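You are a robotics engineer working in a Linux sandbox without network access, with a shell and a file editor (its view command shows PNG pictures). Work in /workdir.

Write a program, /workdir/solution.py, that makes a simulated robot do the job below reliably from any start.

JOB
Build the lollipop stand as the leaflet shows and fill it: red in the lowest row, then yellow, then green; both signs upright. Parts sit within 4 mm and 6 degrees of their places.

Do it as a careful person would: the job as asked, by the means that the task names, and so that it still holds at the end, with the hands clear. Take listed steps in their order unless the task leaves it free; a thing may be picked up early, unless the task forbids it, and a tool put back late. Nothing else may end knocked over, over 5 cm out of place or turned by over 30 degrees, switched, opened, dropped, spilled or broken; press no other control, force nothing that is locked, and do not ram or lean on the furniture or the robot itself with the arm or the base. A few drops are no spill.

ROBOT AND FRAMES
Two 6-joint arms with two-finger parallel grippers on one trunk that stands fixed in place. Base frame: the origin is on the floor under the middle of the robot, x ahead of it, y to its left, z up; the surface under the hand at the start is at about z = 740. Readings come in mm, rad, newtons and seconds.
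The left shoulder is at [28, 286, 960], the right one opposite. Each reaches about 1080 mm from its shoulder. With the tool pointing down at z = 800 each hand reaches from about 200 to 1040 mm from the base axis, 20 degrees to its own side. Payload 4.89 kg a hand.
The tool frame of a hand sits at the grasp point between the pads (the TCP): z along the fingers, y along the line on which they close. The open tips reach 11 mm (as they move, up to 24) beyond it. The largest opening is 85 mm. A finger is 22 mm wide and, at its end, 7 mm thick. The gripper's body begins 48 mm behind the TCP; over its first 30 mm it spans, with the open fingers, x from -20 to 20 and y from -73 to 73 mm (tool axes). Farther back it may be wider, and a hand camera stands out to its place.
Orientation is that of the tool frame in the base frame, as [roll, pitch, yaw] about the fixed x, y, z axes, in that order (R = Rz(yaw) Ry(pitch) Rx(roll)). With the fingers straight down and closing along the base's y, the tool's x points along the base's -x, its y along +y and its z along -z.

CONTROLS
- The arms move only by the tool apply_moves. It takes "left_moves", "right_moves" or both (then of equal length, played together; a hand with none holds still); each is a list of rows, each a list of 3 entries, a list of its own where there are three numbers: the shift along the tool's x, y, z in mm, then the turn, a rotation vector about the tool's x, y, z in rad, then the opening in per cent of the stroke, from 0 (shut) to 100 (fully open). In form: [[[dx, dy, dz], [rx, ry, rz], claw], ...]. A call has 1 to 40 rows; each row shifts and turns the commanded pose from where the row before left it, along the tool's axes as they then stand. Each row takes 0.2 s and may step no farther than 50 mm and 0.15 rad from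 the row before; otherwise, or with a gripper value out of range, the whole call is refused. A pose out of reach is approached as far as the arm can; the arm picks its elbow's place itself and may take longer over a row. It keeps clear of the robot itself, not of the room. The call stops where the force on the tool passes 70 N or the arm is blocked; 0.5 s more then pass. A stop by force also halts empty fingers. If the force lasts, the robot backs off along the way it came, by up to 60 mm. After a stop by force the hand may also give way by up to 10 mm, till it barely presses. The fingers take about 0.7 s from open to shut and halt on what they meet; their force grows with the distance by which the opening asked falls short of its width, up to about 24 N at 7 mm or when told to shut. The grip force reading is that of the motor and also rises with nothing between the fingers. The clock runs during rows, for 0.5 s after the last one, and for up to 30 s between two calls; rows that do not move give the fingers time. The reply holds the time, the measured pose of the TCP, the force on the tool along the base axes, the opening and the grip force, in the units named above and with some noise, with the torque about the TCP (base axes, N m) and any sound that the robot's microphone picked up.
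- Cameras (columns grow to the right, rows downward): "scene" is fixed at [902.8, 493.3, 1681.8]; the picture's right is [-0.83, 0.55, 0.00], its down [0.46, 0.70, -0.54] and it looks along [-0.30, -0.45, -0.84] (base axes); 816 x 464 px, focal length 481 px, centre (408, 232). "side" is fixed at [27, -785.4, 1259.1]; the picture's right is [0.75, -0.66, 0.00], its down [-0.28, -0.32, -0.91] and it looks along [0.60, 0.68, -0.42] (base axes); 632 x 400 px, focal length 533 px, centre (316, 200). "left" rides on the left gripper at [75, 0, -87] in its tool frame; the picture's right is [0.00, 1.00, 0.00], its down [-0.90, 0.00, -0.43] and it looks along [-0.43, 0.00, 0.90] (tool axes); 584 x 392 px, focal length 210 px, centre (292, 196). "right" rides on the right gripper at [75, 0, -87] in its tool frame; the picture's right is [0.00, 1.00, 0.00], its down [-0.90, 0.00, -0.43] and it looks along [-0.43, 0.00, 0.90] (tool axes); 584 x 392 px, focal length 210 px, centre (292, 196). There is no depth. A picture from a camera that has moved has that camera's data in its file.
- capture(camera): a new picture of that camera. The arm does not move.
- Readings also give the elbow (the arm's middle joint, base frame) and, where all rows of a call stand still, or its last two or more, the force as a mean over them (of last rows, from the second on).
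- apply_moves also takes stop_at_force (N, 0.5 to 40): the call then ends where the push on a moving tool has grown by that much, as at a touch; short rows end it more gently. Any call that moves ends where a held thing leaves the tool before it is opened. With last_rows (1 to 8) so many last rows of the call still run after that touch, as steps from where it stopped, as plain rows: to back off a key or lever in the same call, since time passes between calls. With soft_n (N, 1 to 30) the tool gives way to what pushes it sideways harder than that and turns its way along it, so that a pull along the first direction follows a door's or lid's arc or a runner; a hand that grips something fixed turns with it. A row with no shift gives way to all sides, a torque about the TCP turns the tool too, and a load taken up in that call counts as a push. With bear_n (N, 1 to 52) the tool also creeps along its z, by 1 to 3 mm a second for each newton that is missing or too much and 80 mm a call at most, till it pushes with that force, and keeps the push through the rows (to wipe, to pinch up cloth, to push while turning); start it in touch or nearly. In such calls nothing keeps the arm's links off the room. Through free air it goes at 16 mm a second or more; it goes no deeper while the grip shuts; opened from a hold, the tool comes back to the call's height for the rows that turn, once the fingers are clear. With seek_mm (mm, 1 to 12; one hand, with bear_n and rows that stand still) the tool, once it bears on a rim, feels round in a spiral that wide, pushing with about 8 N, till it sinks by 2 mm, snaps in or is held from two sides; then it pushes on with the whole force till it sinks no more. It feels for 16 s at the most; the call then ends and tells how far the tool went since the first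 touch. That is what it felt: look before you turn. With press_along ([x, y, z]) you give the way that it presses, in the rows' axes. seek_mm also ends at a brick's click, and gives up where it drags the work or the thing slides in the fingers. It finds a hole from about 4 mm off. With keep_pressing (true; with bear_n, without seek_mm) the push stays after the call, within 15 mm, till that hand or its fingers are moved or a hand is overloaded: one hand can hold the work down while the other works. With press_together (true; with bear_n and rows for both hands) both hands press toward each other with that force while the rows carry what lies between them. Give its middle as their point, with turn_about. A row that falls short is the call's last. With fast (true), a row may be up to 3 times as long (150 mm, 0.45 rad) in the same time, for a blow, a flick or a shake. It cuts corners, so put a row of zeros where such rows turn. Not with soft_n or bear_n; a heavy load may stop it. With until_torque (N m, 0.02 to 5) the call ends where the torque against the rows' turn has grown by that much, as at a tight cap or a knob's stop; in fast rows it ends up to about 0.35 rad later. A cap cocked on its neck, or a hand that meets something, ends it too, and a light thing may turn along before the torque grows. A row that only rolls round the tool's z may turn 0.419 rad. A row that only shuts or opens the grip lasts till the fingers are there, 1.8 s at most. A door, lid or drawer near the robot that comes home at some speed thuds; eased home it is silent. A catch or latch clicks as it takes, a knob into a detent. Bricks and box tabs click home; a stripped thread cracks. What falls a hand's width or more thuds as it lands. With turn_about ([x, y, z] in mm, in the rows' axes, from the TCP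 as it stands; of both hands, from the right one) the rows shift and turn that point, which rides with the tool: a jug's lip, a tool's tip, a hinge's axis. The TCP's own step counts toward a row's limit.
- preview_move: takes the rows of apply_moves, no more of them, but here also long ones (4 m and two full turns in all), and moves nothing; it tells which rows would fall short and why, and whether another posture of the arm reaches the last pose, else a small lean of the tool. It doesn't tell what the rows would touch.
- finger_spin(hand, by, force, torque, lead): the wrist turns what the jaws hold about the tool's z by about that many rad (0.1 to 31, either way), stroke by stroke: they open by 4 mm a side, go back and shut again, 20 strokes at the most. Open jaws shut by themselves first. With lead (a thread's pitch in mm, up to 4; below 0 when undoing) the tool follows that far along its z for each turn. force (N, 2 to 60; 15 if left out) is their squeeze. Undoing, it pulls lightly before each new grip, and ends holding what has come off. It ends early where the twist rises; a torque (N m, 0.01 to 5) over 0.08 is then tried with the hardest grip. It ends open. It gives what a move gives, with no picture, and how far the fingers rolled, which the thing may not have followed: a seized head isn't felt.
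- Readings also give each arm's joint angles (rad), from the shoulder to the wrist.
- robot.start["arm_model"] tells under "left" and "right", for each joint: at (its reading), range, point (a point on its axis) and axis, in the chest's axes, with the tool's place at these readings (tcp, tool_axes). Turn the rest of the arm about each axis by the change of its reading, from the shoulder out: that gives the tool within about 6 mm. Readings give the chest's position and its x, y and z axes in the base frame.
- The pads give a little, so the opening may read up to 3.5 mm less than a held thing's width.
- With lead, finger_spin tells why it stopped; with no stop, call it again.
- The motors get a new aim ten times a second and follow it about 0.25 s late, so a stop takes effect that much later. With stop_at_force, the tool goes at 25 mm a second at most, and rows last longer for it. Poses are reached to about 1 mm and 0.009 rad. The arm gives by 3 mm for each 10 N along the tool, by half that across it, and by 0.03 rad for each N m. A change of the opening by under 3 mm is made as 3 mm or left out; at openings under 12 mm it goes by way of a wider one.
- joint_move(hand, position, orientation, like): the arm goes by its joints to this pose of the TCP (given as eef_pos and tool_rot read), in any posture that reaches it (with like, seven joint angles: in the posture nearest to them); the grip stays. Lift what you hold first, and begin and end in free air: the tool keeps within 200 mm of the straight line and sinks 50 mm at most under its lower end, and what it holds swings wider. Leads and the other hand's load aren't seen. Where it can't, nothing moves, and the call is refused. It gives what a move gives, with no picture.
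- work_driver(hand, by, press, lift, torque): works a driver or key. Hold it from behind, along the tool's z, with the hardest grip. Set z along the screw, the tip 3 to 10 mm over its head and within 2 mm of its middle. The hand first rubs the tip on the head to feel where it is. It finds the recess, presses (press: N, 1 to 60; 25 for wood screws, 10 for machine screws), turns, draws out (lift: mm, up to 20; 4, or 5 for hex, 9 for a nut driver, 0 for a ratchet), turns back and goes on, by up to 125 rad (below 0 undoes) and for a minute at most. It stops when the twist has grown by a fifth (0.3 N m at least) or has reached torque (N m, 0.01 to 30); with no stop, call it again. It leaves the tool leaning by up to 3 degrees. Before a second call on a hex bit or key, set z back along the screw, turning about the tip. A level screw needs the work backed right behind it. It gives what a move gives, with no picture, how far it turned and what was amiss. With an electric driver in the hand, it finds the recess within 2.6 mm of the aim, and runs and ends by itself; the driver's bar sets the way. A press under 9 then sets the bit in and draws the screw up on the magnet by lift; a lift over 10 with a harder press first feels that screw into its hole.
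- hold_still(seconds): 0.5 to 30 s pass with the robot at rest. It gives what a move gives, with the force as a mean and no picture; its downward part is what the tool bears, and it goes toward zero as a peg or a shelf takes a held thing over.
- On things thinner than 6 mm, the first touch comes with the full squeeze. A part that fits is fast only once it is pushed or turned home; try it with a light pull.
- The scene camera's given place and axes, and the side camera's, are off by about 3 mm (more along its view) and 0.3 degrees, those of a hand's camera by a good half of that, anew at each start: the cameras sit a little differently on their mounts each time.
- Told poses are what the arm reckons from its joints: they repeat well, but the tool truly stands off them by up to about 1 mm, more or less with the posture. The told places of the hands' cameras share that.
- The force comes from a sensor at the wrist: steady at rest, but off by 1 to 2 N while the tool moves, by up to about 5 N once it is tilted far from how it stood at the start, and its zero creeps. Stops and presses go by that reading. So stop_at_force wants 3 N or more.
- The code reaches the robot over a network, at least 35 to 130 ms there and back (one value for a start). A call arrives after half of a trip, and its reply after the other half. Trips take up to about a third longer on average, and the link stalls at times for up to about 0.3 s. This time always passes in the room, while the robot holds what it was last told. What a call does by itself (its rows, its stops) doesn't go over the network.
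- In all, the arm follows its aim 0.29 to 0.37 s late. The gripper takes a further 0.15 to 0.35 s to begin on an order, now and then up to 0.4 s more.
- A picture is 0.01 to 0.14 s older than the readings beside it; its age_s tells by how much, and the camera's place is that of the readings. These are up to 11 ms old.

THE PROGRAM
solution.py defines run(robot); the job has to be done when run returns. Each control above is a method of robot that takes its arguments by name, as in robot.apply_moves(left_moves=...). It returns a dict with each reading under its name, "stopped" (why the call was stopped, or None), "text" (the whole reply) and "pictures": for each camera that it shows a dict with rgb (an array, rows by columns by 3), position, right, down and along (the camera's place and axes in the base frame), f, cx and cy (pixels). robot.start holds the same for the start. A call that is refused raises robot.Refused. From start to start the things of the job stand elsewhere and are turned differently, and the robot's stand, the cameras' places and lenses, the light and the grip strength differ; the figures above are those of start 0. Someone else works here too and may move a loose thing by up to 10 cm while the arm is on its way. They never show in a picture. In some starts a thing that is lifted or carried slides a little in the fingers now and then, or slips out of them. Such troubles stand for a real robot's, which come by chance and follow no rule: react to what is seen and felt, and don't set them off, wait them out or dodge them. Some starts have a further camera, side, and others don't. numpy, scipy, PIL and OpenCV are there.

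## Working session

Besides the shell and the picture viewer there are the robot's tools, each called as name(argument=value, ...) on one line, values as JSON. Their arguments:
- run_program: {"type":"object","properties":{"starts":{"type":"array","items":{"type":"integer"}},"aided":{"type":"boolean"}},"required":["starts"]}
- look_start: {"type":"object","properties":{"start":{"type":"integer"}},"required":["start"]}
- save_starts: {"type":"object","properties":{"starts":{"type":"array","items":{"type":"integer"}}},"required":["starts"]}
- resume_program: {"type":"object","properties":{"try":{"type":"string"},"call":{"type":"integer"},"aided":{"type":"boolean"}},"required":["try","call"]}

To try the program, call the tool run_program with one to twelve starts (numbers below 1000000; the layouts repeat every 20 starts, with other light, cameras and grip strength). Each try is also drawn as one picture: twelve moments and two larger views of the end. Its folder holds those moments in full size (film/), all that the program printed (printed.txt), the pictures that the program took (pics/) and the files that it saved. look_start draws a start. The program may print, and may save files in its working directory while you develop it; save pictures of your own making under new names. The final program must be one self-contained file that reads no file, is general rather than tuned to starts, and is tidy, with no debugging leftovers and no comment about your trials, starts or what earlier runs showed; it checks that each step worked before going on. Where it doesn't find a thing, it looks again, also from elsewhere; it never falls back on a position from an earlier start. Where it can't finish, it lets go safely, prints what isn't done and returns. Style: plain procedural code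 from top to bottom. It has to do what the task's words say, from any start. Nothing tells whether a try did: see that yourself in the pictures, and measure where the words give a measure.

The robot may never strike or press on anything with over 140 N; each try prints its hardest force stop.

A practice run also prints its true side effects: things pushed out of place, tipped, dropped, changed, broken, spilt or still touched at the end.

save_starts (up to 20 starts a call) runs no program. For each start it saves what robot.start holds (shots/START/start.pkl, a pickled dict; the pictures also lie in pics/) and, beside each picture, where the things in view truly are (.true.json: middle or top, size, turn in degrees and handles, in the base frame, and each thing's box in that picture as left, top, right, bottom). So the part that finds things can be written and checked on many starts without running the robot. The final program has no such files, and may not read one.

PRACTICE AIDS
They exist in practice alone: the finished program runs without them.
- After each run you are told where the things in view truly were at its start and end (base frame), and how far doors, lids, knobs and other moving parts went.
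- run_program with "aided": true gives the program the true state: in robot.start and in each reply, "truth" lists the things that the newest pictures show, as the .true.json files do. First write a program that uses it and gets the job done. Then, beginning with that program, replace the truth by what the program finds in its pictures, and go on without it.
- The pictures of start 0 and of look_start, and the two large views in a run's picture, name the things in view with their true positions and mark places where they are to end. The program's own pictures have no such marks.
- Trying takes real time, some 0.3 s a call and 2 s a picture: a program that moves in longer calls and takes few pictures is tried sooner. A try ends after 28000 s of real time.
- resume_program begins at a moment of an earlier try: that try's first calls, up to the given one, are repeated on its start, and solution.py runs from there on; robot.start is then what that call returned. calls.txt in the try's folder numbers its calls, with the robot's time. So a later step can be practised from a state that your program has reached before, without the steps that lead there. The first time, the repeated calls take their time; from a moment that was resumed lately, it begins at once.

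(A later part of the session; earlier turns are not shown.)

```bash
cd /workdir && cat p3.py
```

```text
# ---------------------------------------------------------------- pictures

def ramp(value, low, high):
    return np.clip((value - low) / (high - low), 0, 1)


def project(view, points):
    """Pixel places and depths of points."""
    local = (np.asarray(points, float) - view["at"][:3, 3]) @ view["at"][:3, :3]
    depth = local[..., 2]
    return local[..., :2] * (view["f"] / np.maximum(depth, 4.0))[..., None] + view["centre"], depth


def ray(view, pixel):
    return unit(view["at"][:3, :3] @ np.append((pixel - view["centre"]) / view["f"], 1.0))


def sample(image, pixels, outside=0.0):
    flat = np.asarray(pixels, np.float32).reshape(-1, 2)
    wide = np.resize(flat, (len(flat) // 1024 + 1, 1024, 2))
    values = cv2.remap(image, wide, None, cv2.INTER_LINEAR, borderValue=outside)
    return values.reshape((-1,) + image.shape[2:])[:len(flat)].reshape(np.shape(pixels)[:-1] + image.shape[2:])


def free_of(view, pieces, grow=2):
    """A mask that is 1 where none of the convex pieces is in the picture."""
    mask = np.ones(view["rgb"].shape[:2], np.uint8)
    for piece in pieces:
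        pixels, depth = project(view, piece)
        if depth.max() > 4:
            cv2.fillConvexPoly(mask, cv2.convexHull(np.round(pixels).astype(np.int32)), 0)
    return cv2.erode(mask, np.ones((2 * grow + 1,) * 2, np.uint8)).astype(np.float32)


def without(view, pieces, grow=2):
    return dict(view, open=view["open"] * free_of(view, pieces, grow))


def behind(view, pieces):
    """A picture together with the depth at which some boxes block each pixel's sight."""
    depths = view["depths"].copy()
    for piece, body in zip(pieces, boxed(pieces)):
        rows, columns = np.nonzero(free_of(view, [piece], 1) == 0)
        axes = body[3:12].reshape(3, 3)
        rays = np.c_[(np.c_[columns, rows] - view["centre"]) / view["f"], np.ones(len(rows))] @ view["at"][:3, :3].T @ axes
        entries = ((body[:3] - view["at"][:3, 3]) @ axes - np.sign(rays) * body[12:15]) / (rays + 1e-12)
        depths[rows, columns] = np.minimum(depths[rows, columns], entries.max(1))
    return dict(view, depths=depths)


def sighted(view, points):
    """The pixel places of points, and whether the picture shows them."""
    pixels, depth = project(view, points)
    return pixels, (sample(view["open"], pixels) > 0.99) & (depth > 30) & (depth < sample(view["depths"], pixels) + 4)


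def shown(views, name, points):
    """A channel's mean at each point over the pictures that show it, and their count."""
    total, count = np.zeros((2,) + np.shape(points)[:-1], np.float32)
    for view in views:
        pixels, seen = sighted(view, points)
        total += seen * sample(channel(view, name), pixels)
        count += seen
    return total / np.maximum(count, 1), count


def table_tint(views):
    """The colour of the grey table as a camera shows it."""
    spots = np.array(list(itertools.product(range(350, 760, 10), range(-450, 460, 10), [TABLE])))
    colours = np.vstack([sample(view["rgb"], project(view, spots)[0])[sighted(view, spots)[1]] for view in views])
    colours = colours[(colours.max(1) < 245) & (colours.min(1) > 60)]
    tint = np.median(colours / colours.mean(1, keepdims=True), axis=0)
    return tint.astype(np.float32)


def channel(view, name):
    """A colour measure of a picture: 'is ...' is a share from 0 to 1, the others are plain differences."""
    if name not in view["channels"]:
        r, g, b = cv2.split(view["rgb"])
        top = np.maximum(np.maximum(r, g), b) + 20
        measures = {
            "red": lambda: r - np.maximum(g, b),
            "yellow": lambda: np.minimum(r, g) - b - 0.5 * np.maximum(r - g, 0),
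            "green": lambda: g - np.maximum(r, b),
            "blue": lambda: b - r,
            "pink": lambda: np.minimum(r, b) - g + 0.3 * (r - g),
            "wood": lambda: r - b,
            "light": lambda: (r + g + b) / 3,
            "dark": lambda: -(r + g + b) / 3,
            "white": lambda: np.minimum(np.minimum(r, g), b),
            "thin": lambda: cv2.morphologyEx(channel(view, "white"), cv2.MORPH_TOPHAT, np.ones((9, 9), np.uint8)),
            "shade": lambda: -np.log((r + g + b) / 3 + 10),
            "is red": lambda: ramp(channel(view, "red") / top, 0.2, 0.55),
            "is yellow": lambda: ramp(channel(view, "yellow") / top, 0.12, 0.42),
            "is green": lambda: ramp(channel(view, "green") / top, 0.05, 0.35),
            "is blue": lambda: ramp(channel(view, "blue") / top, 0.25, 0.45),
            "is pink": lambda: ramp((np.minimum(r, b) - g) / top, 0.05, 0.14),
            "is wood": lambda: ramp(channel(view, "wood") / top, 0.15, 0.3) * ramp((g - b) / top, 0.04, 0.12) * ramp((r - g) / top, 0.02, 0.08),
            "cheek": lambda: channel(view, "is blue"),
            "plate": lambda: cv2.morphologyEx(channel(view, "is yellow"), cv2.MORPH_CLOSE, np.ones((7, 7), np.uint8)),
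            "sign": lambda: cv2.morphologyEx(channel(view, "is pink"), cv2.MORPH_CLOSE, np.ones((15, 15), np.uint8)),
            "is ring": lambda: ramp(channel(view, "blue") / top, 0.0, 0.3),
        }
        view["channels"][name] = measures[name]().astype(np.float32)
    return view["channels"][name]


# ---------------------------------------------------------------- coarse search over the table

WORK_AREA = (220, 1100, -760, 640)
BACK_AREA = (660, 1140, -600, 500)


def plan_map(views, name, z, area, cell):
    """A channel as it lies on the level z, and the count of the pictures that show each spot."""
    x, y = np.meshgrid(np.arange(area[0], area[1], cell), np.arange(area[2], area[3], cell), indexing="ij")
    return shown(views, name, np.stack([x, y, np.full(x.shape, z)], -1))


def search(views, probes, yaws, area=WORK_AREA, cell=3.0, count=1, spacing=40.0):
    """The best places of a pattern lying on the table, as (score, frame).

    A probe is (channel, height, points, reference points or None, cap); it adds the channel's mean at the
    points, less that at the reference points, up to the cap.
    """
    rim = int(240 / cell)
    maps = {}
    for name, z, *_ in probes:
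        if (name, z) not in maps:
            values, seen = plan_map(views, name, TABLE + z, area, cell)
            maps[name, z] = np.pad(np.where(seen > 0, values, np.nan), rim, constant_values=np.nan)
    rows, columns = values.shape

    def mean_at(image, points, yaw):
        steps = np.round(np.asarray(points) @ turn("z", yaw)[:2, :2].T / cell).astype(int) + rim
        return sum(image[i:i + rows, j:j + columns] for i, j in steps) / len(steps)

    best, best_yaw = np.full((rows, columns), -9.0, np.float32), np.zeros((rows, columns))
    for yaw in yaws:
        score = 0
        for name, z, points, reference, cap in probes:
            value = mean_at(maps[name, z], points, yaw)
            if reference is not None:
                value = value - mean_at(maps[name, z], reference, yaw)
            score = score + np.nan_to_num(np.clip(value / cap, -1, 1)) / len(probes)
        best_yaw[score > best] = yaw
        best = np.maximum(best, score)
    best, found = best + 0.2 * (cv2.blur(best, (3, 3)) - best), []
    for _ in range(count):
        i, j = np.unravel_index(np.argmax(best), best.shape)
        found.append((float(best[i, j]), lying(area[0] + i * cell, area[2] + j * cell, best_yaw[i, j])))
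        cv2.circle(best, (int(j), int(i)), int(spacing / cell), -9, -1)
    return found


def rim_probes(name, half_x, half_y, z, cap, depth=6):
    """Probes that compare the inside of a rectangle with its outside, all along its rim."""
    probes = []
    for side in (-1, 1):
        for share in (-0.8, -0.27, 0.27, 0.8):
            probes.append((name, z, [(side * (half_x - depth), share * half_y)], [(side * (half_x + depth), share * half_y)], cap))
            probes.append((name, z, [(share * half_x, side * (half_y - depth))], [(share * half_x, side * (half_y + depth))], cap))
    return probes


def base_probes():
    probes = rim_probes("shade", 94, 122, 18, 0.4)
    for x, y in itertools.product((-45, 0, 45), (-1, 1)):
        probes.append(("shade", 18, [(x, 100 * y)], [(x, 88 * y), (x, 112 * y)], 0.3))
    return probes


def leaflet_probes():
    probes = [("shade", 0, [(-7, y)], [(7, y)], 0.15) for y in range(-180, 181, 60)]
    for z, side in itertools.product((10, 40), (-1, 1)):
        probes.append(("shade", z, [(0.577 * z, 220 * side)], [(0.577 * z, 203 * side)], 0.15))
    return probes


def rail_probes():
    probes = []
    for x in HOLES:
        probes.append(("is ring", 25, [(x - 3, 0), (x + 3, 0), (x, -3), (x, 3)], [(x - 15, 0), (x + 15, 0)], 0.4))
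        probes.append(("shade", 25, [(x, 0)], [(x - 15, 0), (x + 15, 0)], 0.3))
    for x in (-100, 100):
        probes.append(("light", 25, [(x, -5), (x, 5)], [(x, -19), (x, 19)], 60))
    return probes


def rack_probes(names):
    marks = {"cheek": ("is blue", ((25, (-62, -20, 20, 62)), (65, (-62, -25)), (140, (-62,)))),
             "plate": ("is yellow", ((34, (-34, 0, 34)),)),
             "sign": ("is pink", ((88, (-100, -50, 0, 50, 100)), (22, (-110, 110))))}
    probes = rim_probes("is wood", 63, 134, 18, 1.0, 9)[::3]
    for name in names:
        colour, levels = marks[kind_of(name)]
        for z, spots in levels:
            probes += [(colour, z + 6, carry(IN_RACK[name], [(x, 0, 0)])[:, :2], None, 1.0) for x in spots]
    return probes


# ---------------------------------------------------------------- fitting outlines and dots

def outline_samples(view, pieces):
    """Points on the outline of a union of convex pieces, with the outward direction in the picture."""
    hulls, points, normals = [], [], []
    for piece in pieces:
        pixels = project(view, piece)[0]
        order = cv2.convexHull(pixels.astype(np.float32), returnPoints=False)[:, 0]
        a, b = pixels[order], pixels[np.roll(order, -1)]
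        outward = unit((b - a)[:, ::-1] * [1, -1] + 1e-9)
        hulls.append((a, outward))
        for k, (i, j) in enumerate(zip(order, np.roll(order, -1))):
            length = np.linalg.norm(b[k] - a[k])
            n = int(min(length, 4 + length / 4, 50)) * (length > 2.5)
            share = np.linspace(1.2, length - 1.2, n)[:, None] / (length + 1e-9)
            points.append(piece[i] + share * (piece[j] - piece[i]))
            normals.append(np.tile(outward[k], (n, 1)))
    points, normals = np.vstack(points), np.vstack(normals)
    pixels, depth = project(view, points)
    keep = depth > 25
    for a, outward in hulls:
        keep &= (((pixels + 0.4 * normals)[:, None] - a) * outward).sum(-1).max(1) > 0
    return points[keep], normals[keep]


def find_edges(image, mask, pixels, normals, reach):
    """Where the image falls off along each normal: the places, and flags for 'in sight' and 'found'."""
    steps = np.arange(-reach - 1.5, reach + 1.6, 0.5)
    lines = pixels[:, None] + steps[:, None] * normals[:, None]
    along = normals[:, None, ::-1] * [1, -1]
    profile = sum(sample(image, lines + k * along) for k in (-0.8, 0, 0.8)) / 3
    clear = sample(mask, lines) > 0.99
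    fall = np.where(clear[:, :-4] & clear[:, 4:], profile[:, :-4] - profile[:, 4:], 0)
    middle = steps[2:-2]
    crests = fall[:, 1:-1] * (fall[:, 1:-1] >= np.maximum(fall[:, :-2], fall[:, 2:]))
    peak = np.argmax(crests * (1 - 0.4 * np.abs(middle[1:-1]) / reach), axis=1) + 1
    low, top, high = (fall[np.arange(len(peak)), peak + k] for k in (-1, 0, 1))
    offset = middle[peak] + np.clip(0.25 * (low - high) / np.minimum(low - 2 * top + high, -1e-6), -0.5, 0.5)
    in_sight = clear[:, np.abs(steps) <= 2.5].all(1)
    return pixels + offset[:, None] * normals, in_sight, in_sight & (top > 10) & (top >= np.maximum(low, high))


def fit_outline(sights, T, spread, reaches=(8, 4, 2.5), camera=np.zeros(6)):
    """Moves a frame so that the outlines of its shapes meet the edges in the pictures.

    A sight is (picture, the shape's pieces, the channel in which it stands out). spread and camera say how far
    each of the six freedoms of the frame and of the camera may be off.
    Returns the frame, the share of the visible outline that was met, and the camera's correction.
    """
    spread = np.concatenate([spread, camera])
    free = np.flatnonzero(spread)

    def state(x):
        twelve = np.zeros(12)
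        twelve[free] = x[:-1] * spread[free]
        correction = nudge(twelve[6:])
        return T @ nudge(twelve[:6]), [dict(view, at=view["at"] @ correction) for view, _, _ in sights], correction

    def misses(x):
        now, views, _ = state(x)
        across = [((project(views[k], carry(now, p))[0] - e) * n).sum(1) for k, p, n, e in matches]
        return np.concatenate([np.concatenate(across) + 0.15 * x[-1], x])

    x = np.zeros(len(free) + 1)
    for reach in reaches:
        (now, views, _), matches, total = state(x), [], 0
        for k, (view, (_, pieces, name)) in enumerate(zip(views, sights)):
            points, normals = outline_samples(view, [carry(now, piece) for piece in pieces])
            if len(points):
                edges, in_sight, found = find_edges(channel(view, name), view["open"], project(view, points)[0], normals, reach)
                matches.append((k, carry(inverse(now), points[found]), normals[found], edges[found]))
                total += in_sight.sum()
        if sum(len(match[1]) for match in matches) < 8:
            return T, 0.0, np.eye(4)
        x = least_squares(misses, x, loss="cauchy", f_scale=reach / 5, max_nfev=20).x
    return state(x)[0], float((np.abs(misses(x)[:-len(x)]) < 1.0).sum() / total), state(x)[2]


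def find_dot(view, name, spot, radius, reach):
    """The pixel at the middle of a round mark that lies in a frame's plane near its origin, or None."""
    if between(spot[:3, 2], view["at"][:3, 3] - spot[:3, 3]) > 68:
        return None
    grid = np.arange(-radius - reach - 3, radius + reach + 3.1, 0.5)
    x, y = np.meshgrid(grid, grid, indexing="ij")
    pixels = project(view, carry(spot, np.stack([x, y, 0 * x], -1)))[0]
    patch, clear = sample(channel(view, name), pixels), sample(view["open"], pixels) > 0.99
    n = int(2 * radius + 5)
    distance = np.hypot(*np.mgrid[-n:n + 1, -n:n + 1]) / 2
    mark = np.clip(radius + 0.5 - distance, 0, 1)
    if name == "blue":
        mark *= np.clip(distance - 0.6 * radius + 0.5, 0, 1)
    match = cv2.matchTemplate(patch, cv2.GaussianBlur(mark, (0, 0), 1.5).astype(np.float32), cv2.TM_CCOEFF_NORMED)
    i, j = np.unravel_index(np.argmax(match), match.shape)
    inside = 0 < i < len(match) - 1 and 0 < j < len(match) - 1
    if not inside or match[i, j] < 0.6 or not clear[i + 3:i + 2 * n - 2, j + 3:j + 2 * n - 2].all():
        return None
    fine = [0.25 * (a - c) / min(a - 2 * b + c, -1e-6) for a, b, c in (match[i - 1:i + 2, j], match[i, j - 1:j + 2])]
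    return project(view, carry(spot, [grid[i + n] + fine[0], grid[j + n] + fine[1], 0]))[0]


def fit_dots(views, dots, T, name, radius, spread, reach=7.0):
    """Moves a frame so that its dots meet the marks in the pictures; returns it and how many were met."""
    spread = np.asarray(spread, float)
    matches = []
    for view in views:
        for dot in dots:
            pixel = find_dot(view, name, T @ shift(*dot), radius, reach)
            if pixel is not None:
                matches.append((view, dot, pixel))
    if not matches:
        return T, 0

    def misses(x):
        now = T @ nudge(x * spread)
        return np.concatenate([project(view, carry(now, dot))[0] - pixel for view, dot, pixel in matches] + [0.3 * x])

    x = least_squares(misses, np.zeros(6), loss="soft_l1", f_scale=0.5, max_nfev=30).x
    return T @ nudge(x * spread), int((np.linalg.norm(misses(x)[:-6].reshape(-1, 2), axis=1) < 1.5).sum())


# ---------------------------------------------------------------- finding a part that lies anyhow

PAINT = {"cheek": "blue", "plate": "yellow", "sign": "pink"}


def scattered(frames, kind, shifts, turns, chance):
    """The frames, each shifted and turned about the part's middle at random."""
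    changes, sizes = np.tile(np.eye(4), (len(frames), 1, 1)), chance.normal(size=(2, len(frames), 3)) * (chance.random((2, len(frames), 3)) < 0.6)
    changes[:, :3, :3] = Rotation.from_rotvec(sizes[0] * turns, degrees=True).as_matrix()
    changes[:, :3, 3] = middle_of(kind) - changes[:, :3, :3] @ middle_of(kind) + sizes[1] * shifts
    return frames @ changes


def lowest(kind, frames):
    return (np.vstack(SHAPES[kind]) @ frames[:, 2, :3].T).min(0) + frames[:, 2, 3]


def likely_frames(views, kind, chance, count=15000):
    """Frames from which to begin the search for a part: where its colour shows, or for a rail, a light bar."""
    if kind == "rail":
        return np.array([shift(z=z - 25) @ T for z in (25, 37, 55, 80, 105)
                         for _, T in search(views, rim_probes("white", 118, 12, z, 25), range(0, 180, 3), cell=4, count=4)])
    levels = np.array([3, 12, 22, 32, 45, 60, 80, 100, 130, 160, 200])
    maps = [plan_map(views, kind, TABLE + z, WORK_AREA, 4) for z in levels]
    weights = np.array([cv2.blur(share * seen / (seen + 0.7), (3, 3)) for share, seen in maps], float) ** 8 + 1e-30
    k, i, j = np.unravel_index(chance.choice(weights.size, count, p=weights.ravel() / weights.sum()), weights.shape)
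    attitudes = chance.uniform(-180, 180, (count, 3))
    attitudes[::3, :2], attitudes[1::3, 1] = 0, 0
    attitudes[1::3, 0] = np.copysign(90, attitudes[1::3, 0])
    frames = np.tile(np.eye(4), (count, 1, 1))
    frames[:, :3, :3] = Rotation.from_euler("xyz", attitudes, degrees=True).as_matrix()
    within = middle_of(kind) + chance.uniform(-0.45, 0.45, (count, 3)) * np.ptp(np.vstack(SHAPES[kind]), axis=0)
    frames[:, :3, 3] = np.c_[WORK_AREA[0] + 4 * i, WORK_AREA[2] + 4 * j, TABLE + levels[k]] - (frames[:, :3, :3] @ within[..., None])[..., 0]
    frames[:, 2, 3] += np.where(lowest(kind, frames) < TABLE + 28, TABLE + chance.choice([0, 0, 6, 18], count) - lowest(kind, frames), 0)
    return frames


def cover_scores(views, kind, frames, count):
    """For each frame of a flat part: the pixels within it that have its colour, less those that have not."""
    corners, size = np.array(SHAPES[kind]), np.ptp(SHAPES[kind], axis=(0, 1))
    points = corners.min((0, 1)) * [1, 0, 0] + (np.arange(count)[:, None] * [0.754878, 0, 0.56984]) % 1 * size
    points = points[((points[:, None] >= corners[:, 0]) & (points[:, None] <= corners[:, 7])).all(2).any(1)]
    points, total = points @ frames[:, :3, :3].transpose(0, 2, 1) + frames[:, None, :3, 3], 0
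    for view in views:
        pixels, seen = sighted(view, points)
        rays = points.mean(1) - view["at"][:3, 3]
        scale = view["f"] ** 2 / np.maximum((rays ** 2).sum(1), 1e4) * (np.abs((unit(rays) * frames[:, :3, 1]).sum(1)) + 0.06)
        total = total + scale * (seen * (2 * sample(channel(view, kind), pixels) - 1)).sum(1)
    return total * size[0] * size[2] / count / len(views)


def bar_scores(views, frames):
    """For each frame of a rail: in how many hundredths of its rim its top is lighter than what lies around it."""
    rims = np.array([[(x, y * (12 + gap), 25) for x in range(-110, 111, 20) for y in (-1, 1)]
                     + [(x * (118 + gap), y, 25) for x in (-1, 1) for y in (-8, -3, 3, 8)] for gap in (-3.5, 3.5)])
    points, total, count = rims[:, None] @ frames[:, :3, :3].transpose(0, 2, 1) + frames[:, None, :3, 3], 0, 0.5
    for view in views:
        pixels, seen = sighted(view, points)
        inside, outside = sample(channel(view, "white"), pixels)
        total, count = total + seen.all(0) * np.clip((inside - outside) / 25, -1, 1), count + seen.all(0)
    return 100 * (total / count).mean(1)


def hunt(views, kind, guesses, stand):
    """The best frame of a part and its score, by random climbs from guesses and from all over the table."""
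    def rate(frames, count):
        scores = bar_scores(views, frames) if kind == "rail" else cover_scores(views, kind, frames, count)
        heights = lowest(kind, frames) - TABLE
        floating = (heights > 32) & (np.linalg.norm(frames[:, :2, 3] - stand[:2, 3], axis=1) > 200)
        return scores - 10 * np.maximum(-3 - heights, 0) - 0.7 * floating * np.abs(scores)

    chance = np.random.default_rng(len(views))
    frames = np.vstack([np.reshape(guesses, (-1, 4, 4)), likely_frames(views, kind, chance)])
    scores = rate(frames, 40) + 1e4 * (np.arange(len(frames)) < len(guesses))
    turns = np.array([0, 0.5, 0.5]) if kind == "rail" else 60 / np.linalg.norm(middle_of(kind) + [30, 0, 0])
    for step in (14, 13, 12, 11, 10, 9, 8, 7, 6, 5, 4, 3, 3, 2, 2, 1.5, 1):
        kept, count = frames[np.argsort(-scores)[:int(step ** 2 / 2) + 2]], int(700 / step)
        frames = np.vstack([kept, scattered(np.tile(kept, (200000 // count // len(kept), 1, 1)), kind, 0.7 * step, turns * step, chance)])
        scores = rate(frames, count).reshape(-1, len(kept))
        frames, scores = frames.reshape(-1, len(kept), 4, 4)[scores.argmax(0), np.arange(len(kept))], scores.max(0)
    return frames[scores.argmax()], scores.max()


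def print_upward(views, kind, T):
    """A sign's frame, turned if need be so that its print lies in the upper part."""
    def paint_below(T):
        half, _, height = np.max(SHAPES[kind], (0, 1))
        share, seen = shown(views, "is " + PAINT[kind], carry(T, [(x * half, 0, z * height) for x in np.linspace(-0.6, 0.6, 30) for z in (0.24, 0.28, 0.32)]))
        return np.where(seen, share, 0.85).mean()

    LOG("print", [round(float(paint_below(U)), 2) for U in (T, T @ turned(kind, "y", 180))])  # dbg
    return max((T, T @ turned(kind, "y", 180)), key=paint_below)


# ---------------------------------------------------------------- finding lollipops

def find_balls(views, colour, area, heights, cell=2.5):
    """What may be balls of a colour at some heights above the table, as (score, middle)."""
    distance = np.hypot(*np.mgrid[-9:10, -9:10]) * cell
    inside, around = distance < 11, (distance > 16) & (distance < 22)
    scores = []
    for z in heights:
        share = plan_map(views, "is " + colour, TABLE + z, area, cell)[0]
        scores.append(cv2.filter2D(share, -1, inside / inside.sum() - 0.8 * around / around.sum()) - 0.001 * z)
    best, level, found = np.max(scores, 0), np.argmax(scores, 0), []
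    while best.max() > 0.2 and len(found) < 12:
        i, j = np.unravel_index(np.argmax(best), best.shape)
        found.append((best[i, j], np.array([area[0] + i * cell, area[2] + j * cell, TABLE + heights[level[i, j]]])))
        cv2.circle(best, (int(j), int(i)), int(21 / cell), 0, -1)
    return found


def stick_scores(views, colour, centre, directions):
    """How much the pictures look like a wrapper and a stick leaving a ball in each direction."""
    points = centre + directions[:, None] * np.array([17, 21, 30, 36, 42, 48, 54, 60, 66, 69, 77, 81])[:, None]
    total, count = 0, 0.01
    for view in views:
        pixels, seen = sighted(view, points)
        white = np.minimum(sample(channel(view, "thin"), pixels) / 50, 1)
        value = np.hstack([sample(channel(view, "is " + colour), pixels[:, :2]), white[:, 2:10], -0.5 * white[:, 10:]])
        total, count = total + seen * value, count + seen
    return (total / count).sum(1) / 10


def drawn_lollipop(view, pixels, T, blur):
    """How much of each pixel the coloured wrapper and the stick of a lollipop cover."""
    camera = inverse(T) @ view["at"]
    eye, rays = camera[:3, 3], unit(np.c_[(pixels - view["centre"]) / view["f"], np.ones(len(pixels))] @ camera[:3, :3].T)
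    softness = blur * np.linalg.norm(eye) / view["f"]

    def inside(margin):
        return 0.5 + 0.5 * np.tanh(margin / softness)

    misses = [np.linalg.norm(np.cross(rays, eye - UP * z), axis=1) for z, _ in WRAPPER]
    wrapper = inside(np.max([radius - miss for miss, (_, radius) in zip(misses, WRAPPER)], axis=0))
    hit = eye[2] - rays[:, 2] * (rays @ eye + np.sqrt(np.maximum(BALL ** 2 - misses[0] ** 2, 0)))
    band = (inside(2.2 - hit) - inside(-2.2 - hit)) * inside(BALL + 1 - misses[0])
    nearest = eye - rays * (rays[:, :2] @ eye[:2] / (rays[:, :2] ** 2).sum(1))[:, None]
    aside = np.linalg.norm(nearest[:, :2], axis=1)
    stick = (inside(STICK_RADIUS - aside) - inside(-STICK_RADIUS - aside)) * inside(STICK - nearest[:, 2]) * inside(nearest[:, 2] - 25)
    return wrapper * (1 - band), stick


def fit_lollipop(views, colour, T, spread, tip_height=None):
    """Moves a lollipop until its drawing is like the pictures; returns it and the likeness of wrapper and stick."""
    spread, x, likeness = np.array([*spread, 0.0]), np.zeros(6), [0.0, 0.0]

    def moved(x):
        return shift(*(x * spread)[:3]) @ T @ nudge([0, 0, 0, *(x * spread)[3:]])

    def compared(x):
        for view, pixels, part, seen in patches:
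            drawn = drawn_lollipop(view, pixels, moved(x), blur)[part]
            gain = max(drawn @ seen / (drawn @ drawn + 1e-6), 0.5)
            yield part, drawn, seen / gain

    def misses(x):
        resting = [] if tip_height is None else [0.5 * (carry(moved(x), UP * STICK)[2] - tip_height)]
        return np.concatenate([drawn - seen for _, drawn, seen in compared(x)] + [0.3 * x, resting])

    for blur, margin in ((1.6, 5.0), (1.1, 3.0)):
        patches = []
        for view in views:
            for part, name, scale, piece in ((0, "is " + colour, 1, box(-13, 13, -13, 13, -13, 22)), (1, "thin", 60, box(-2, 2, -2, 2, 30, STICK + 2))):
                corners, depth = project(view, carry(moved(x), piece + np.sign(piece - piece.mean(0)) * margin))
                if depth.min() > 30:
                    area = np.zeros(view["open"].shape, np.uint8)
                    cv2.fillConvexPoly(area, cv2.convexHull(np.round(corners).astype(np.int32)), 1)
                    rows, columns = np.nonzero(area * view["open"] * (view["depths"] > depth.mean() - 15))
                    pixels = np.c_[columns, rows].astype(float)
                    if len(rows) > 40 and drawn_lollipop(view, pixels, moved(x), blur)[part].sum() > 15:
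                        patches.append((view, pixels, part, channel(view, name)[rows, columns] / scale))
        if not any(patch[2] == 0 for patch in patches):
            return T, 0.0, 0.0
        x = least_squares(misses, x, loss="soft_l1", f_scale=0.3, max_nfev=12).x
    for part in (0, 1):
        pairs = [np.stack([drawn, seen]) for p, drawn, seen in compared(x) if p == part]
        if pairs:
            spreads = np.cov(np.hstack(pairs))
            likeness[part] = float(spreads[0, 1] / np.sqrt(spreads[0, 0] * spreads[1, 1] + 1e-12))
    return moved(x), *likeness


def fit_across_sight(view, colour, T, turning):
    """Fits a lollipop to one picture while keeping its distance from the camera."""
    sight = pointing(T[:3, 3], T[:3, 3] - view["at"][:3, 3])
    fitted, *likeness = fit_lollipop([dict(view, at=inverse(sight) @ view["at"])], colour, inverse(sight) @ T, (3, 3, 0, turning, turning))
    return sight @ fitted, *likeness


def fit_stick_sideways(view, colour, T):
    """Swings a lollipop across the line of sight until the wrapper's twist and both edges of the stick are met."""
    def strips(name, offsets, spots):
        points = [[(0, y, z) for y in offsets] for z in spots]
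        return sample(channel(view, name), project(view, np.array([carry(F, points) for F in frames]))[0])

    across = unit(np.cross(T[:3, 2], view["at"][:3, 3] - T[:3, 3]))
    facing = frame(T[:3, 3], np.array([np.cross(across, T[:3, 2]), across, T[:3, 2]]).T)
    frames = [facing @ shift(y=y) @ turn("x", angle) for angle in np.arange(-20, 20.1, 0.5) for y in (-0.5, 0, 0.5)]
    edges = np.abs(strips("shade", (-2.8, 2.8), range(29, 70)) - strips("shade", (-1.2, 1.2), range(29, 70)))
    twist = strips("is " + colour, (-7.5, -3, 3, 7.5), range(17, 24)) @ [-1, 1, 1, -1]
    scores = np.sqrt(np.minimum(edges, 0.25).prod(-1)).mean(1) + 0.05 * twist.mean(1)
    return frames[np.argmax(scores)] @ inverse(facing) @ T


def spot_lollipop(views, colour, centre, highest_rest):
    """The frame of the lollipop whose ball is near a point, with the likeness of its wrapper and stick.

    A ball that is too high to rest on anything stands on its stick.
    """
    T = shift(*centre)
    for spread in ([4, 4, 6, 10, 10], [2, 2, 3, 5, 5]):
        tip_heights = max(T[2, 3] - TABLE, BALL) + STICK * DIRECTIONS[:, 2]
        possible = (tip_heights > -2) & ((T[2, 3] < TABLE + highest_rest) | (tip_heights < max(tip_heights.min() + 5, 26)))
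        directions, tip_heights = DIRECTIONS[possible], tip_heights[possible]
        scores = stick_scores(views, colour, T[:3, 3], directions) + 0.08 * (np.abs(tip_heights - STICK_RADIUS) < 2)
        T, *likeness = fit_lollipop(views, colour, pointing(T[:3, 3], directions[np.argmax(scores)]), spread)
    if T[2, 3] < TABLE + BALL + 4 and carry(T, UP * STICK)[2] < TABLE + 7:
        return fit_lollipop(views, colour, pointing([*T[:2, 3], TABLE + BALL], T[:3, 2]), [2, 2, 0, 3, 3], TABLE + STICK_RADIUS)
    return T, *likeness
```

```bash
cd /workdir; cat p4.py
```

```text
# ---------------------------------------------------------------- moving and looking

class Setback(Exception):
    """A step did not go as it should."""


SIDES = ("left", "right")
OTHER = {"left": "right", "right": "left"}
REST = {"left": lying(400, 600, 180, 1100) @ DOWN, "right": lying(400, -600, 180, 1100) @ DOWN}

table_top = boxed([box(0, 1300, -900, 900, TABLE - 200, TABLE)])
hands = {}    # for each side: its pose, its opening, what it holds, and what is known of its camera
things = {}   # where each thing is believed to be
seats = {}    # for each thing that is in its place: its frame on the base
racked = []   # the parts that have not yet been taken from the rack
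fallen = []   # the parts that were found lying anyhow
snags = []    # tool poses at which a grasp failed


def solids_of(name, T):
    if kind_of(name) in COLOURS:
        return [solid(T, radius=BALL), solid(T @ shift(z=STICK / 2), (0, 0, STICK / 2 - 1), STICK_RADIUS)]
    return boxed(pieces_of(name, T))


def surroundings(side, but=None, world=None):
    """The solids of all things but one, and of the other arm, which rests unless it is at work."""
    other = hands[OTHER[side]]
    arm = arm_solids(OTHER[side], other["pose"] if other["engaged"] else REST[OTHER[side]], 85)
    return arm + [s for name, T in (world or things).items() if name != but for s in solids_of(name, T)]


def load_of(name, grasp):
    """A held thing in the tool frame; a flat part together with the room into which it may slide."""
    sags = (0, 25) if kind_of(name) in PAINT and abs(grasp[1, 1]) > 0.9 else (0,)
    return [s for sag in sags for s in solids_of(name, inverse(grasp) @ shift(z=-sag))]


def note(reply):
    for side, hand in hands.items():
        hand["pose"] = frame(reply[side + "_eef_pos"], Rotation.from_euler("xyz", reply[side + "_tool_rot"]).as_matrix())
        hand["gap"] = reply[side + "_finger_gap"]
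        if hand["holds"]:
            things[hand["holds"]] = hand["pose"] @ inverse(hand["grasp"])


def drive(robot, side, poses, **options):
    """Leads a hand through poses; returns why it was stopped, or None."""
    hand = hands[side]
    poses = [T for before, after in zip([hand["pose"]] + poses, poses) for T in line(before, after, 49, 8.4)]
    for first in range(0, len(poses), 40):
        rows, aim = [], hand["pose"]
        for T in poses[first:first + 40]:
            step, aim = inverse(aim) @ T, T
            rows.append([step[:3, 3].tolist(), Rotation.from_matrix(step[:3, :3]).as_rotvec().tolist(), hand["opening"] / 0.85])
        reply = robot.apply_moves(**{side + "_moves": rows}, **options)
        note(reply)
        log(side, len(rows), options, reply, aim)  # dbg
        if hand["holds"] and hand["opening"] == 0 and hand["gap"] < hand["width"] - 2.5:
            things[hand["holds"]], hand["holds"] = hand["taken_from"], None
            raise Setback("it slipped out of the fingers")
        if reply["stopped"]:
            return reply["stopped"]
    return None


def slide(robot, side, goal, step=44.0, **options):
    return drive(robot, side, line(hands[side]["pose"], goal, step), **options)


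def grip(robot, side, opening):
    hands[side]["opening"] = opening
    drive(robot, side, [hands[side]["pose"]])
    return hands[side]["gap"]


def go(robot, side, goal, opening=None, insist=True):
    """Takes a hand to a pose by a clear way, after the other hand has made room; returns whether it got there.

    The fingers narrow before the move and widen after it, so that the hand keeps the shape the way was checked for.
    """
    hand, other = hands[side], hands[OTHER[side]]
    if goal is not REST[side] and not other["engaged"] and apart(other["pose"], REST[OTHER[side]])[0] > 15:
        go(robot, OTHER[side], REST[OTHER[side]], 85)
    if opening is not None and opening < hand["opening"]:
        grip(robot, side, opening)
    load = load_of(hand["holds"], hand["grasp"]) if hand["holds"] else ()
    way = route(side, hand["pose"], goal, hand["gap"], table_top + surroundings(side, hand["holds"]), load)
    if way is None:
        raise Setback("there is no clear way")
    stop = drive(robot, side, way)
    if not stop and 1.5 < sum(apart(hand["pose"], goal)) < 25:
        stop = slide(robot, side, goal)
    there = sum(apart(hand["pose"], goal)) < 6
    if stop or insist and not there:
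        raise Setback(f"the arm did not get there ({stop or 'out of reach'})")
    if there and opening is not None and opening > hand["opening"]:
        grip(robot, side, opening)
    return there


def camera_frame(picture):
    u, _, w = np.linalg.svd(np.array([picture["right"], picture["down"], picture["along"]], float).T)
    return frame(picture["position"], u @ w)


def take_picture(robot, side):
    hand, reply = hands[side], robot.capture(camera=side)
    picture = reply["pictures"][side]
    told = camera_frame(picture)
    view = {"side": side, "rgb": picture["rgb"].astype(np.float32) / hand["tint"], "channels": {},
            "at": told @ hand["correction"], "tool": told @ inverse(hand["mount"]),
            "f": picture["f"], "centre": np.array([picture["cx"], picture["cy"]]) - 0.5,
            "depths": np.full(picture["rgb"].shape[:2], 5000, np.float32)}
    view["open"] = free_of(view, [carry(view["tool"], piece) for piece in hand_outline(hand["gap"])])
    snap(view, reply)  # dbg
    return view


def look(robot, side, point, azimuths, slope, distance):
    """Pictures of a point from each azimuth that can be reached, at about a slope from the vertical."""
    views = []
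    for azimuth in azimuths:
        poses = np.array([lying(*point[:2], azimuth + swing, point[2]) @ turn("y", slope * share) @ shift(z=distance + extra)
                          @ turn("z", roll) @ turn("y", -11) @ DOWN @ shift(-75, 0, 87)
                          for share, swing, extra in ((1, 0, 0), (1, 15, 0), (1, -15, 0), (0.6, 0, 0), (0.6, 0, 50))
                          for roll in (0, 60, -60, 120, -120, 180)])
        obstacles = table_top + surroundings(side)
        for pose in poses[clearance(side, poses, 85, obstacles) > 20][:4]:
            if route(side, hands[side]["pose"], pose, hands[side]["gap"], obstacles) and go(robot, side, pose, 85, insist=False):
                views.append(take_picture(robot, side))
                break
    return views


def by_reach(point):
    return sorted(SIDES, key=lambda side: np.linalg.norm(point - SHOULDER * MIRROR[side]))


def survey(robot, attempt):
    """Pictures of the whole table from above, from other places at each attempt."""
    offset = ((0, 0), (-30, 45), (10, -45), (-60, 0))[attempt % 4]
    stations = {"left": ((560, 260, 15), (740, 260, 0)), "right": ((560, -400, 15), (740, -400, 0), (740, -100, 0), (560, -100, 15))}
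    views = []
    for side in sorted(SIDES, key=lambda side: -apart(hands[side]["pose"], REST[side])[0]):
        for x, y, lean in stations[side]:
            go(robot, side, lying(x + offset[0], y + offset[1], 180, 1060) @ turn("y", -lean) @ DOWN, 85)
            views.append(take_picture(robot, side))
    return views


# ---------------------------------------------------------------- learning where things are

FLAT = np.array([1, 1, 0, 0, 0, 0.25])
WIDE = (12, 6, 3, 2.5)


def loose(kind):
    return [name for name in things if kind_of(name) == kind and name not in seats]


def set_base(T):
    things["base"] = T
    things.update({name: T @ seat for name, seat in seats.items()})


def others(*names):
    """The pieces of all things that may hide something, but for the named ones."""
    return [piece for name, T in things.items() if name not in (*names, "base", "leaflet") for piece in pieces_of(name, T)]


def past_things(views, *names):
    """Pictures that know where the base and the other things block the sight of the named ones."""
    return [behind(view, others(*names) + pieces_of("base", things["base"])) for view in views]


def calibrate(robot, side):
    """Sees the base from four sides, which shows how the hand's camera really sits."""
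    base, views = things["base"], []
    for swing in (-125, -45, 45, 125):
        azimuth = heading(base[:3, 3] - SHOULDER * MIRROR[side]) + 180 + swing
        poses = np.array([lying(*base[:2, 3], azimuth + change, 940) @ shift(-40) @ DOWN for change in (0, 15, -15, 30, -30)])
        for pose in poses[clearance(side, poses, 85, surroundings(side), margin=3) > 15][:1]:
            go(robot, side, pose, 85)
            views.append(take_picture(robot, side))
    base, share, correction = fit_outline([(view, SHAPES["base"], "dark") for view in views], base, 20 * FLAT, WIDE,
                                          camera=[1.2, 1.2, 2, 0.15, 0.15, 0.15])
    LOG("cal", side, round(share, 2), six(correction), six(base))  # dbg
    if share < 0.55:
        raise Setback("the base is not where it was seen")
    set_base(base)
    return views, correction


def face_base(views):
    """Turns the base's frame so that its front is at the slot of the price plate."""
    def slot_depth(base):
        points = carry(base @ SEATS["plate"][0], [[(x, y, 12) for x in range(-36, 37, 6)] for y in (-7, 0, 7)])
        shades = np.array([sample(channel(view, "shade"), project(view, points)[0], np.nan) for view in views])
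        return np.nanmedian(shades[:, 1] - np.maximum(shades[:, 0], shades[:, 2]))

    LOG("slot", [slot_depth(things["base"] @ turn("z", yaw)) for yaw in (0, 180)])  # dbg
    set_base(max((things["base"] @ turn("z", yaw) for yaw in (0, 180)), key=slot_depth))


def find_rack(views):
    score, rack = search(views, rack_probes(racked), range(0, 360, 3), cell=4)[0]
    LOG("rack", round(score, 2), six(rack))  # dbg
    if score > 0.45:
        things["rack"] = rack
        things.update({name: rack @ IN_RACK[name] for name in racked})
    elif racked:
        raise Setback("the rack is not to be seen")


def uncovered(view, name):
    """A picture without what may hide an upright flat part or look like it, and without its foot."""
    local, half = inverse(things[name]), np.abs(SHAPES[kind_of(name)])[..., 0].max()
    front = np.sign(carry(local, view["at"][:3, 3])[1])
    hiding = [piece for other, at in things.items() if other not in (name, "base", "rack", "leaflet") for piece in pieces_of(other, at)
              if kind_of(other) == kind_of(name) or (front * carry(local, piece)[:, 1]).max() > 0]
    return without(view, hiding + [carry(things[name], box(-half - 3, half + 3, -4, 4, -10, 13))])


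def fit_base(views, spread=2, reaches=(8, 4, 2.5)):
    """The base's frame as its outline and those of the cheeks on it show it, and the share that was met."""
    sights = [(without(view, others()), SHAPES["base"], "dark") for view in views]
    sights += [(uncovered(view, name), pieces_of(name, seat), "blue") for name, seat in seats.items() if kind_of(name) == "cheek" for view in views]
    base, share, _ = fit_outline(sights, things["base"], spread * FLAT, reaches)
    LOG("base", len(views), round(share, 2), six(inverse(things["base"]) @ base), off("base", base))  # dbg
    return base, share


def fit_part(views, name):
    """A part's frame as the pictures show it, and whether they show it well."""
    T, kind = things[name], kind_of(name)
    if kind == "rail":
        views = [without(view, others(*(n for n in things if kind_of(n) in ("cheek", "rail", "rack", "block"))), 1) for view in views]
        T, rings = fit_dots(views, RAIL_HOLES, T, "blue", 6, (5, 5, 5, 0.5, 4, 3))
        LOG("fit", name, rings, six(T), off(name, T))  # dbg
        return T, rings >= max(4, 2.4 * len(views))
    standing = T[2, 2] > 0.98 and not any(hand["holds"] for hand in hands.values())
    if standing:
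        T = T @ turned(name, "x", np.degrees(np.arcsin(T[2, 1])) * -(kind == "plate"))
    sights = [(uncovered(view, name), SHAPES[kind], PAINT[kind]) for view in views]
    T, share, _ = fit_outline(sights, T, (5, 5, 5, 0.15 if standing and kind == "plate" else 2, 3, 3), WIDE)
    LOG("fit", name, round(share, 2), six(T), off(name, T))  # dbg
    return T, share > 0.5


def find_block(views):
    score, block = search(views, rim_probes("is wood", 75, 95, 28, 1, 9), range(0, 180, 4), cell=4)[0]
    LOG("block", round(score, 2), six(block))  # dbg
    if score < 0.55:
        raise Setback("the block is not to be seen")
    things["block"] = fit_dots(views, BLOCK_HOLES, block, "shade", 2.5, 20 * FLAT, 10)[0]


def find_table_edge(views):
    """Notes where the table ends on the right."""
    area = np.repeat(things["block"][:2, 3], 2) + [-260, 0, -520, -130]
    light, seen = plan_map(views, "light", TABLE, area, 1.0)
    steps = np.median((light[:, 6:] - light[:, :-6]) * (seen[:, 6:] == seen[:, :-6]), axis=0)
    edge = area[2] + 3 + np.argmax(np.convolve(steps, np.ones(5), "same"))
    LOG("edge", edge - things["block"][1, 3], steps.max())  # dbg
    table_top[:] = boxed([box(0, 1300, edge - 2, 900, TABLE - 200, TABLE)])


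def find_base(views):
    """Finds the base again: where it was, or else anywhere on the table."""
    old = things["base"]
    base, share = fit_base(views, 4)
    if share < 0.5:
        set_base(search(views, base_probes(), heading(old[:3, 0]) + np.arange(-60, 61, 3))[0][1])
        base, share = fit_base(views, 10, WIDE)
    set_base(base if share >= 0.5 and sum(apart(base, old)) > 4 else old)
    if share < 0.5:
        raise Setback("the base is not to be seen")


def renew(kind, frames):
    """Replaces what is believed of the loose things of a kind."""
    for name in loose(kind):
        del things[name]
    for T in frames:
        things[next(f"{kind} {n}" for n in itertools.count(1) if f"{kind} {n}" not in things)] = T


def find_rails(views):
    """Notes the loose rails; returns whether all were found."""
    taken, found = [things[name] for name in seats if kind_of(name) == "rail"], []
    if len(taken) == 3:
        return True
    guesses = [things[name] for name in loose("rail")] + [things["base"] @ seat for seat in SEATS["rail"] if seats]
    for T in guesses + [T for _, T in search(views, rail_probes(), range(0, 180, 2), count=12, spacing=15)]:
        T, rings = fit_dots(views, RAIL_HOLES, T, "blue", 6, 6 * FLAT, 5)
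        LOG("rail 0", rings, six(T))  # dbg
        clear = all(nearness(np.array([solids_of("rail", T)]), solids_of("rail", other))[0] > -8 for other in found + taken)
        if rings >= 4 and clear:
            found.append(T)
        if len(found + taken) == 3:
            break
    renew("rail", found)
    return len(found + taken) == 3


def find_fallen(robot, name, views):
    """Finds a part that may lie anyhow: roughly in pictures of the table, then from close by."""
    kind = kind_of(name)
    alike = [piece for other, T in things.items() if other != name and kind_of(other) in (kind, PAINT.get(kind), "leaflet") for piece in pieces_of(other, T)]
    guesses = [things["base"] @ seat for seat in SEATS[kind]] + [things["rack"] @ T for other, T in IN_RACK.items() if other == name]
    views = [without(view, alike) for view in past_things(views, name)]
    things[name], score = hunt(views, kind, guesses + [things.get(name, guesses[0])], things["base"])
    LOG("hunt", name, round(score), six(things[name]))  # dbg
    middle = carry(things[name], middle_of(name))
    close = []
    for side, azimuths in zip(by_reach(middle), ([55, 125, 235, 305], [20, 90, 160, 200, 270, 340])):
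        if len(close) < 3:
            close += look(robot, side, middle, heading(things[name][:3, 0]) + np.array(azimuths), 40, 270)
    views += [without(view, alike) for view in past_things(close, name)]
    things[name], score = hunt(views, kind, guesses + [things[name]], things["base"])
    LOG("hunt", name, round(score), six(things[name]), things[name][2, :3].round(2).tolist(), off(name, things[name]))  # dbg
    if score < 30:
        del things[name]
        raise Setback("it is not to be seen")
    if kind == "rail":
        rolled = [things[name] @ turned(name, "x", roll) for roll in (180, 0, 90, -90, 45, -45)]
        T, rings = max((fit_dots(close, RAIL_HOLES, T, "blue", 6, (5, 5, 5, 3, 3, 3)) for T in rolled), key=lambda fit: fit[1])
        LOG("rolls", rings, T[2, :3].round(2).tolist())  # dbg
        things[name] = T if rings >= 3 else rolled[0]
    else:
        T, seen = fit_part(close, name)
        things[name] = T if seen else things[name]
        if kind != "cheek":
            things[name] = print_upward(past_things(close, name), kind, things[name])
    fallen.append(name)


def find_lollipops(robot, views, colour):
    """Notes the loose lollipops of a colour, with a closer look at doubtful ones; returns whether all were found."""
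    def prepared(views):
        return [without(view, alike, 3) for view in past_things(views, *(name for hue in COLOURS for name in loose(hue)))]

    def is_new(centre):
        return len(planted + found) < 4 and all(np.linalg.norm(centre - T[:3, 3]) > 20 for T in planted + found)

    planted, found, doubts = [things[name] for name in seats if kind_of(name) == colour], [], []
    if len(planted) == 4:
        return True
    alike = [piece for T in planted for piece in pieces_of(colour, T)] + pieces_of("plate", things.get("plate", np.eye(4))) * (colour == "yellow")
    views, highest_rest = prepared(views), 200 if seats else 55
    balls = find_balls(views, colour, WORK_AREA, (13, 27, 41, 60, 80))
    if seats:
        balls += find_balls(views, colour, np.repeat(things["base"][:2, 3], 2) + [-150, 150, -150, 150], range(70, 180, 13))
    pictured = [s for name in ("leaflet", "sign") if name in things for s in solids_of(name, things[name])]
    for _, centre in sorted(balls, key=lambda ball: -ball[0]):
        if is_new(centre) and nearness(np.array([[solid(shift(*centre))]]), pictured)[0] > 8:
            T, wrapper, stick = spot_lollipop(views, colour, centre, highest_rest)
            LOG(colour, centre, T[:3, 3], np.round(T[:3, 2], 2).tolist(), round(wrapper, 2), round(stick, 2))  # dbg
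            if wrapper > 0.78 and stick > 0.3 and is_new(T[:3, 3]):
                found.append(T)
            elif wrapper > 0.4:
                doubts.append((wrapper, T[:3, 3]))
    for centre in [centre for _, centre in sorted(doubts, key=lambda doubt: -doubt[0]) if is_new(centre)][:5]:
        if is_new(centre):
            close = prepared(look(robot, by_reach(centre)[0], centre, (0, 90, 180, 270), 25, 200))
            T, wrapper, stick = spot_lollipop(close or views, colour, centre, highest_rest)
            LOG("doubt", colour, centre, T[:3, 3], np.round(T[:3, 2], 2).tolist(), round(wrapper, 2), round(stick, 2))  # dbg
            if wrapper > (0.68 if stick > 0.1 else 0.85) and is_new(T[:3, 3]):
                found.append(T)
    renew(colour, found)
    return len(planted + found) == 4


def learn_table(robot, attempt):
    """Finds all things, and the tint and the true place of each hand's camera."""
    things.clear()
    for hand in hands.values():
        hand.update(tint=np.ones(3, np.float32), correction=np.eye(4))
    views = survey(robot, attempt)
    for side in SIDES:
        hands[side]["tint"] = table_tint([view for view in views if view["side"] == side])
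    views = [dict(view, rgb=view["rgb"] / hands[view["side"]]["tint"]) for view in views]
    for name, *pattern in (("leaflet", leaflet_probes(), range(-9, 10, 3), BACK_AREA, 4), ("base", base_probes(), range(0, 180, 3))):
        score, things[name] = search(views, *pattern)[0]
        LOG(name, round(score, 2), six(things[name]))  # dbg
        if score < 0.55:
            raise Setback(f"the {name} is not to be seen")
    racked[:] = IN_RACK
    find_rack(views)
    for side in sorted(SIDES, key=lambda side: -apart(hands[side]["pose"], REST[side])[0]):
        close, correction = calibrate(robot, side)
        hands[side]["correction"] = correction
        views = [dict(view, at=view["at"] @ correction) if view["side"] == side else view for view in views + close]
    face_base(views)
    find_block(views)
    find_table_edge(views)
    if not all([find_rails(views)] + [find_lollipops(robot, views, colour) for colour in COLOURS]):
        raise Setback("not all rails and lollipops are to be seen")
```

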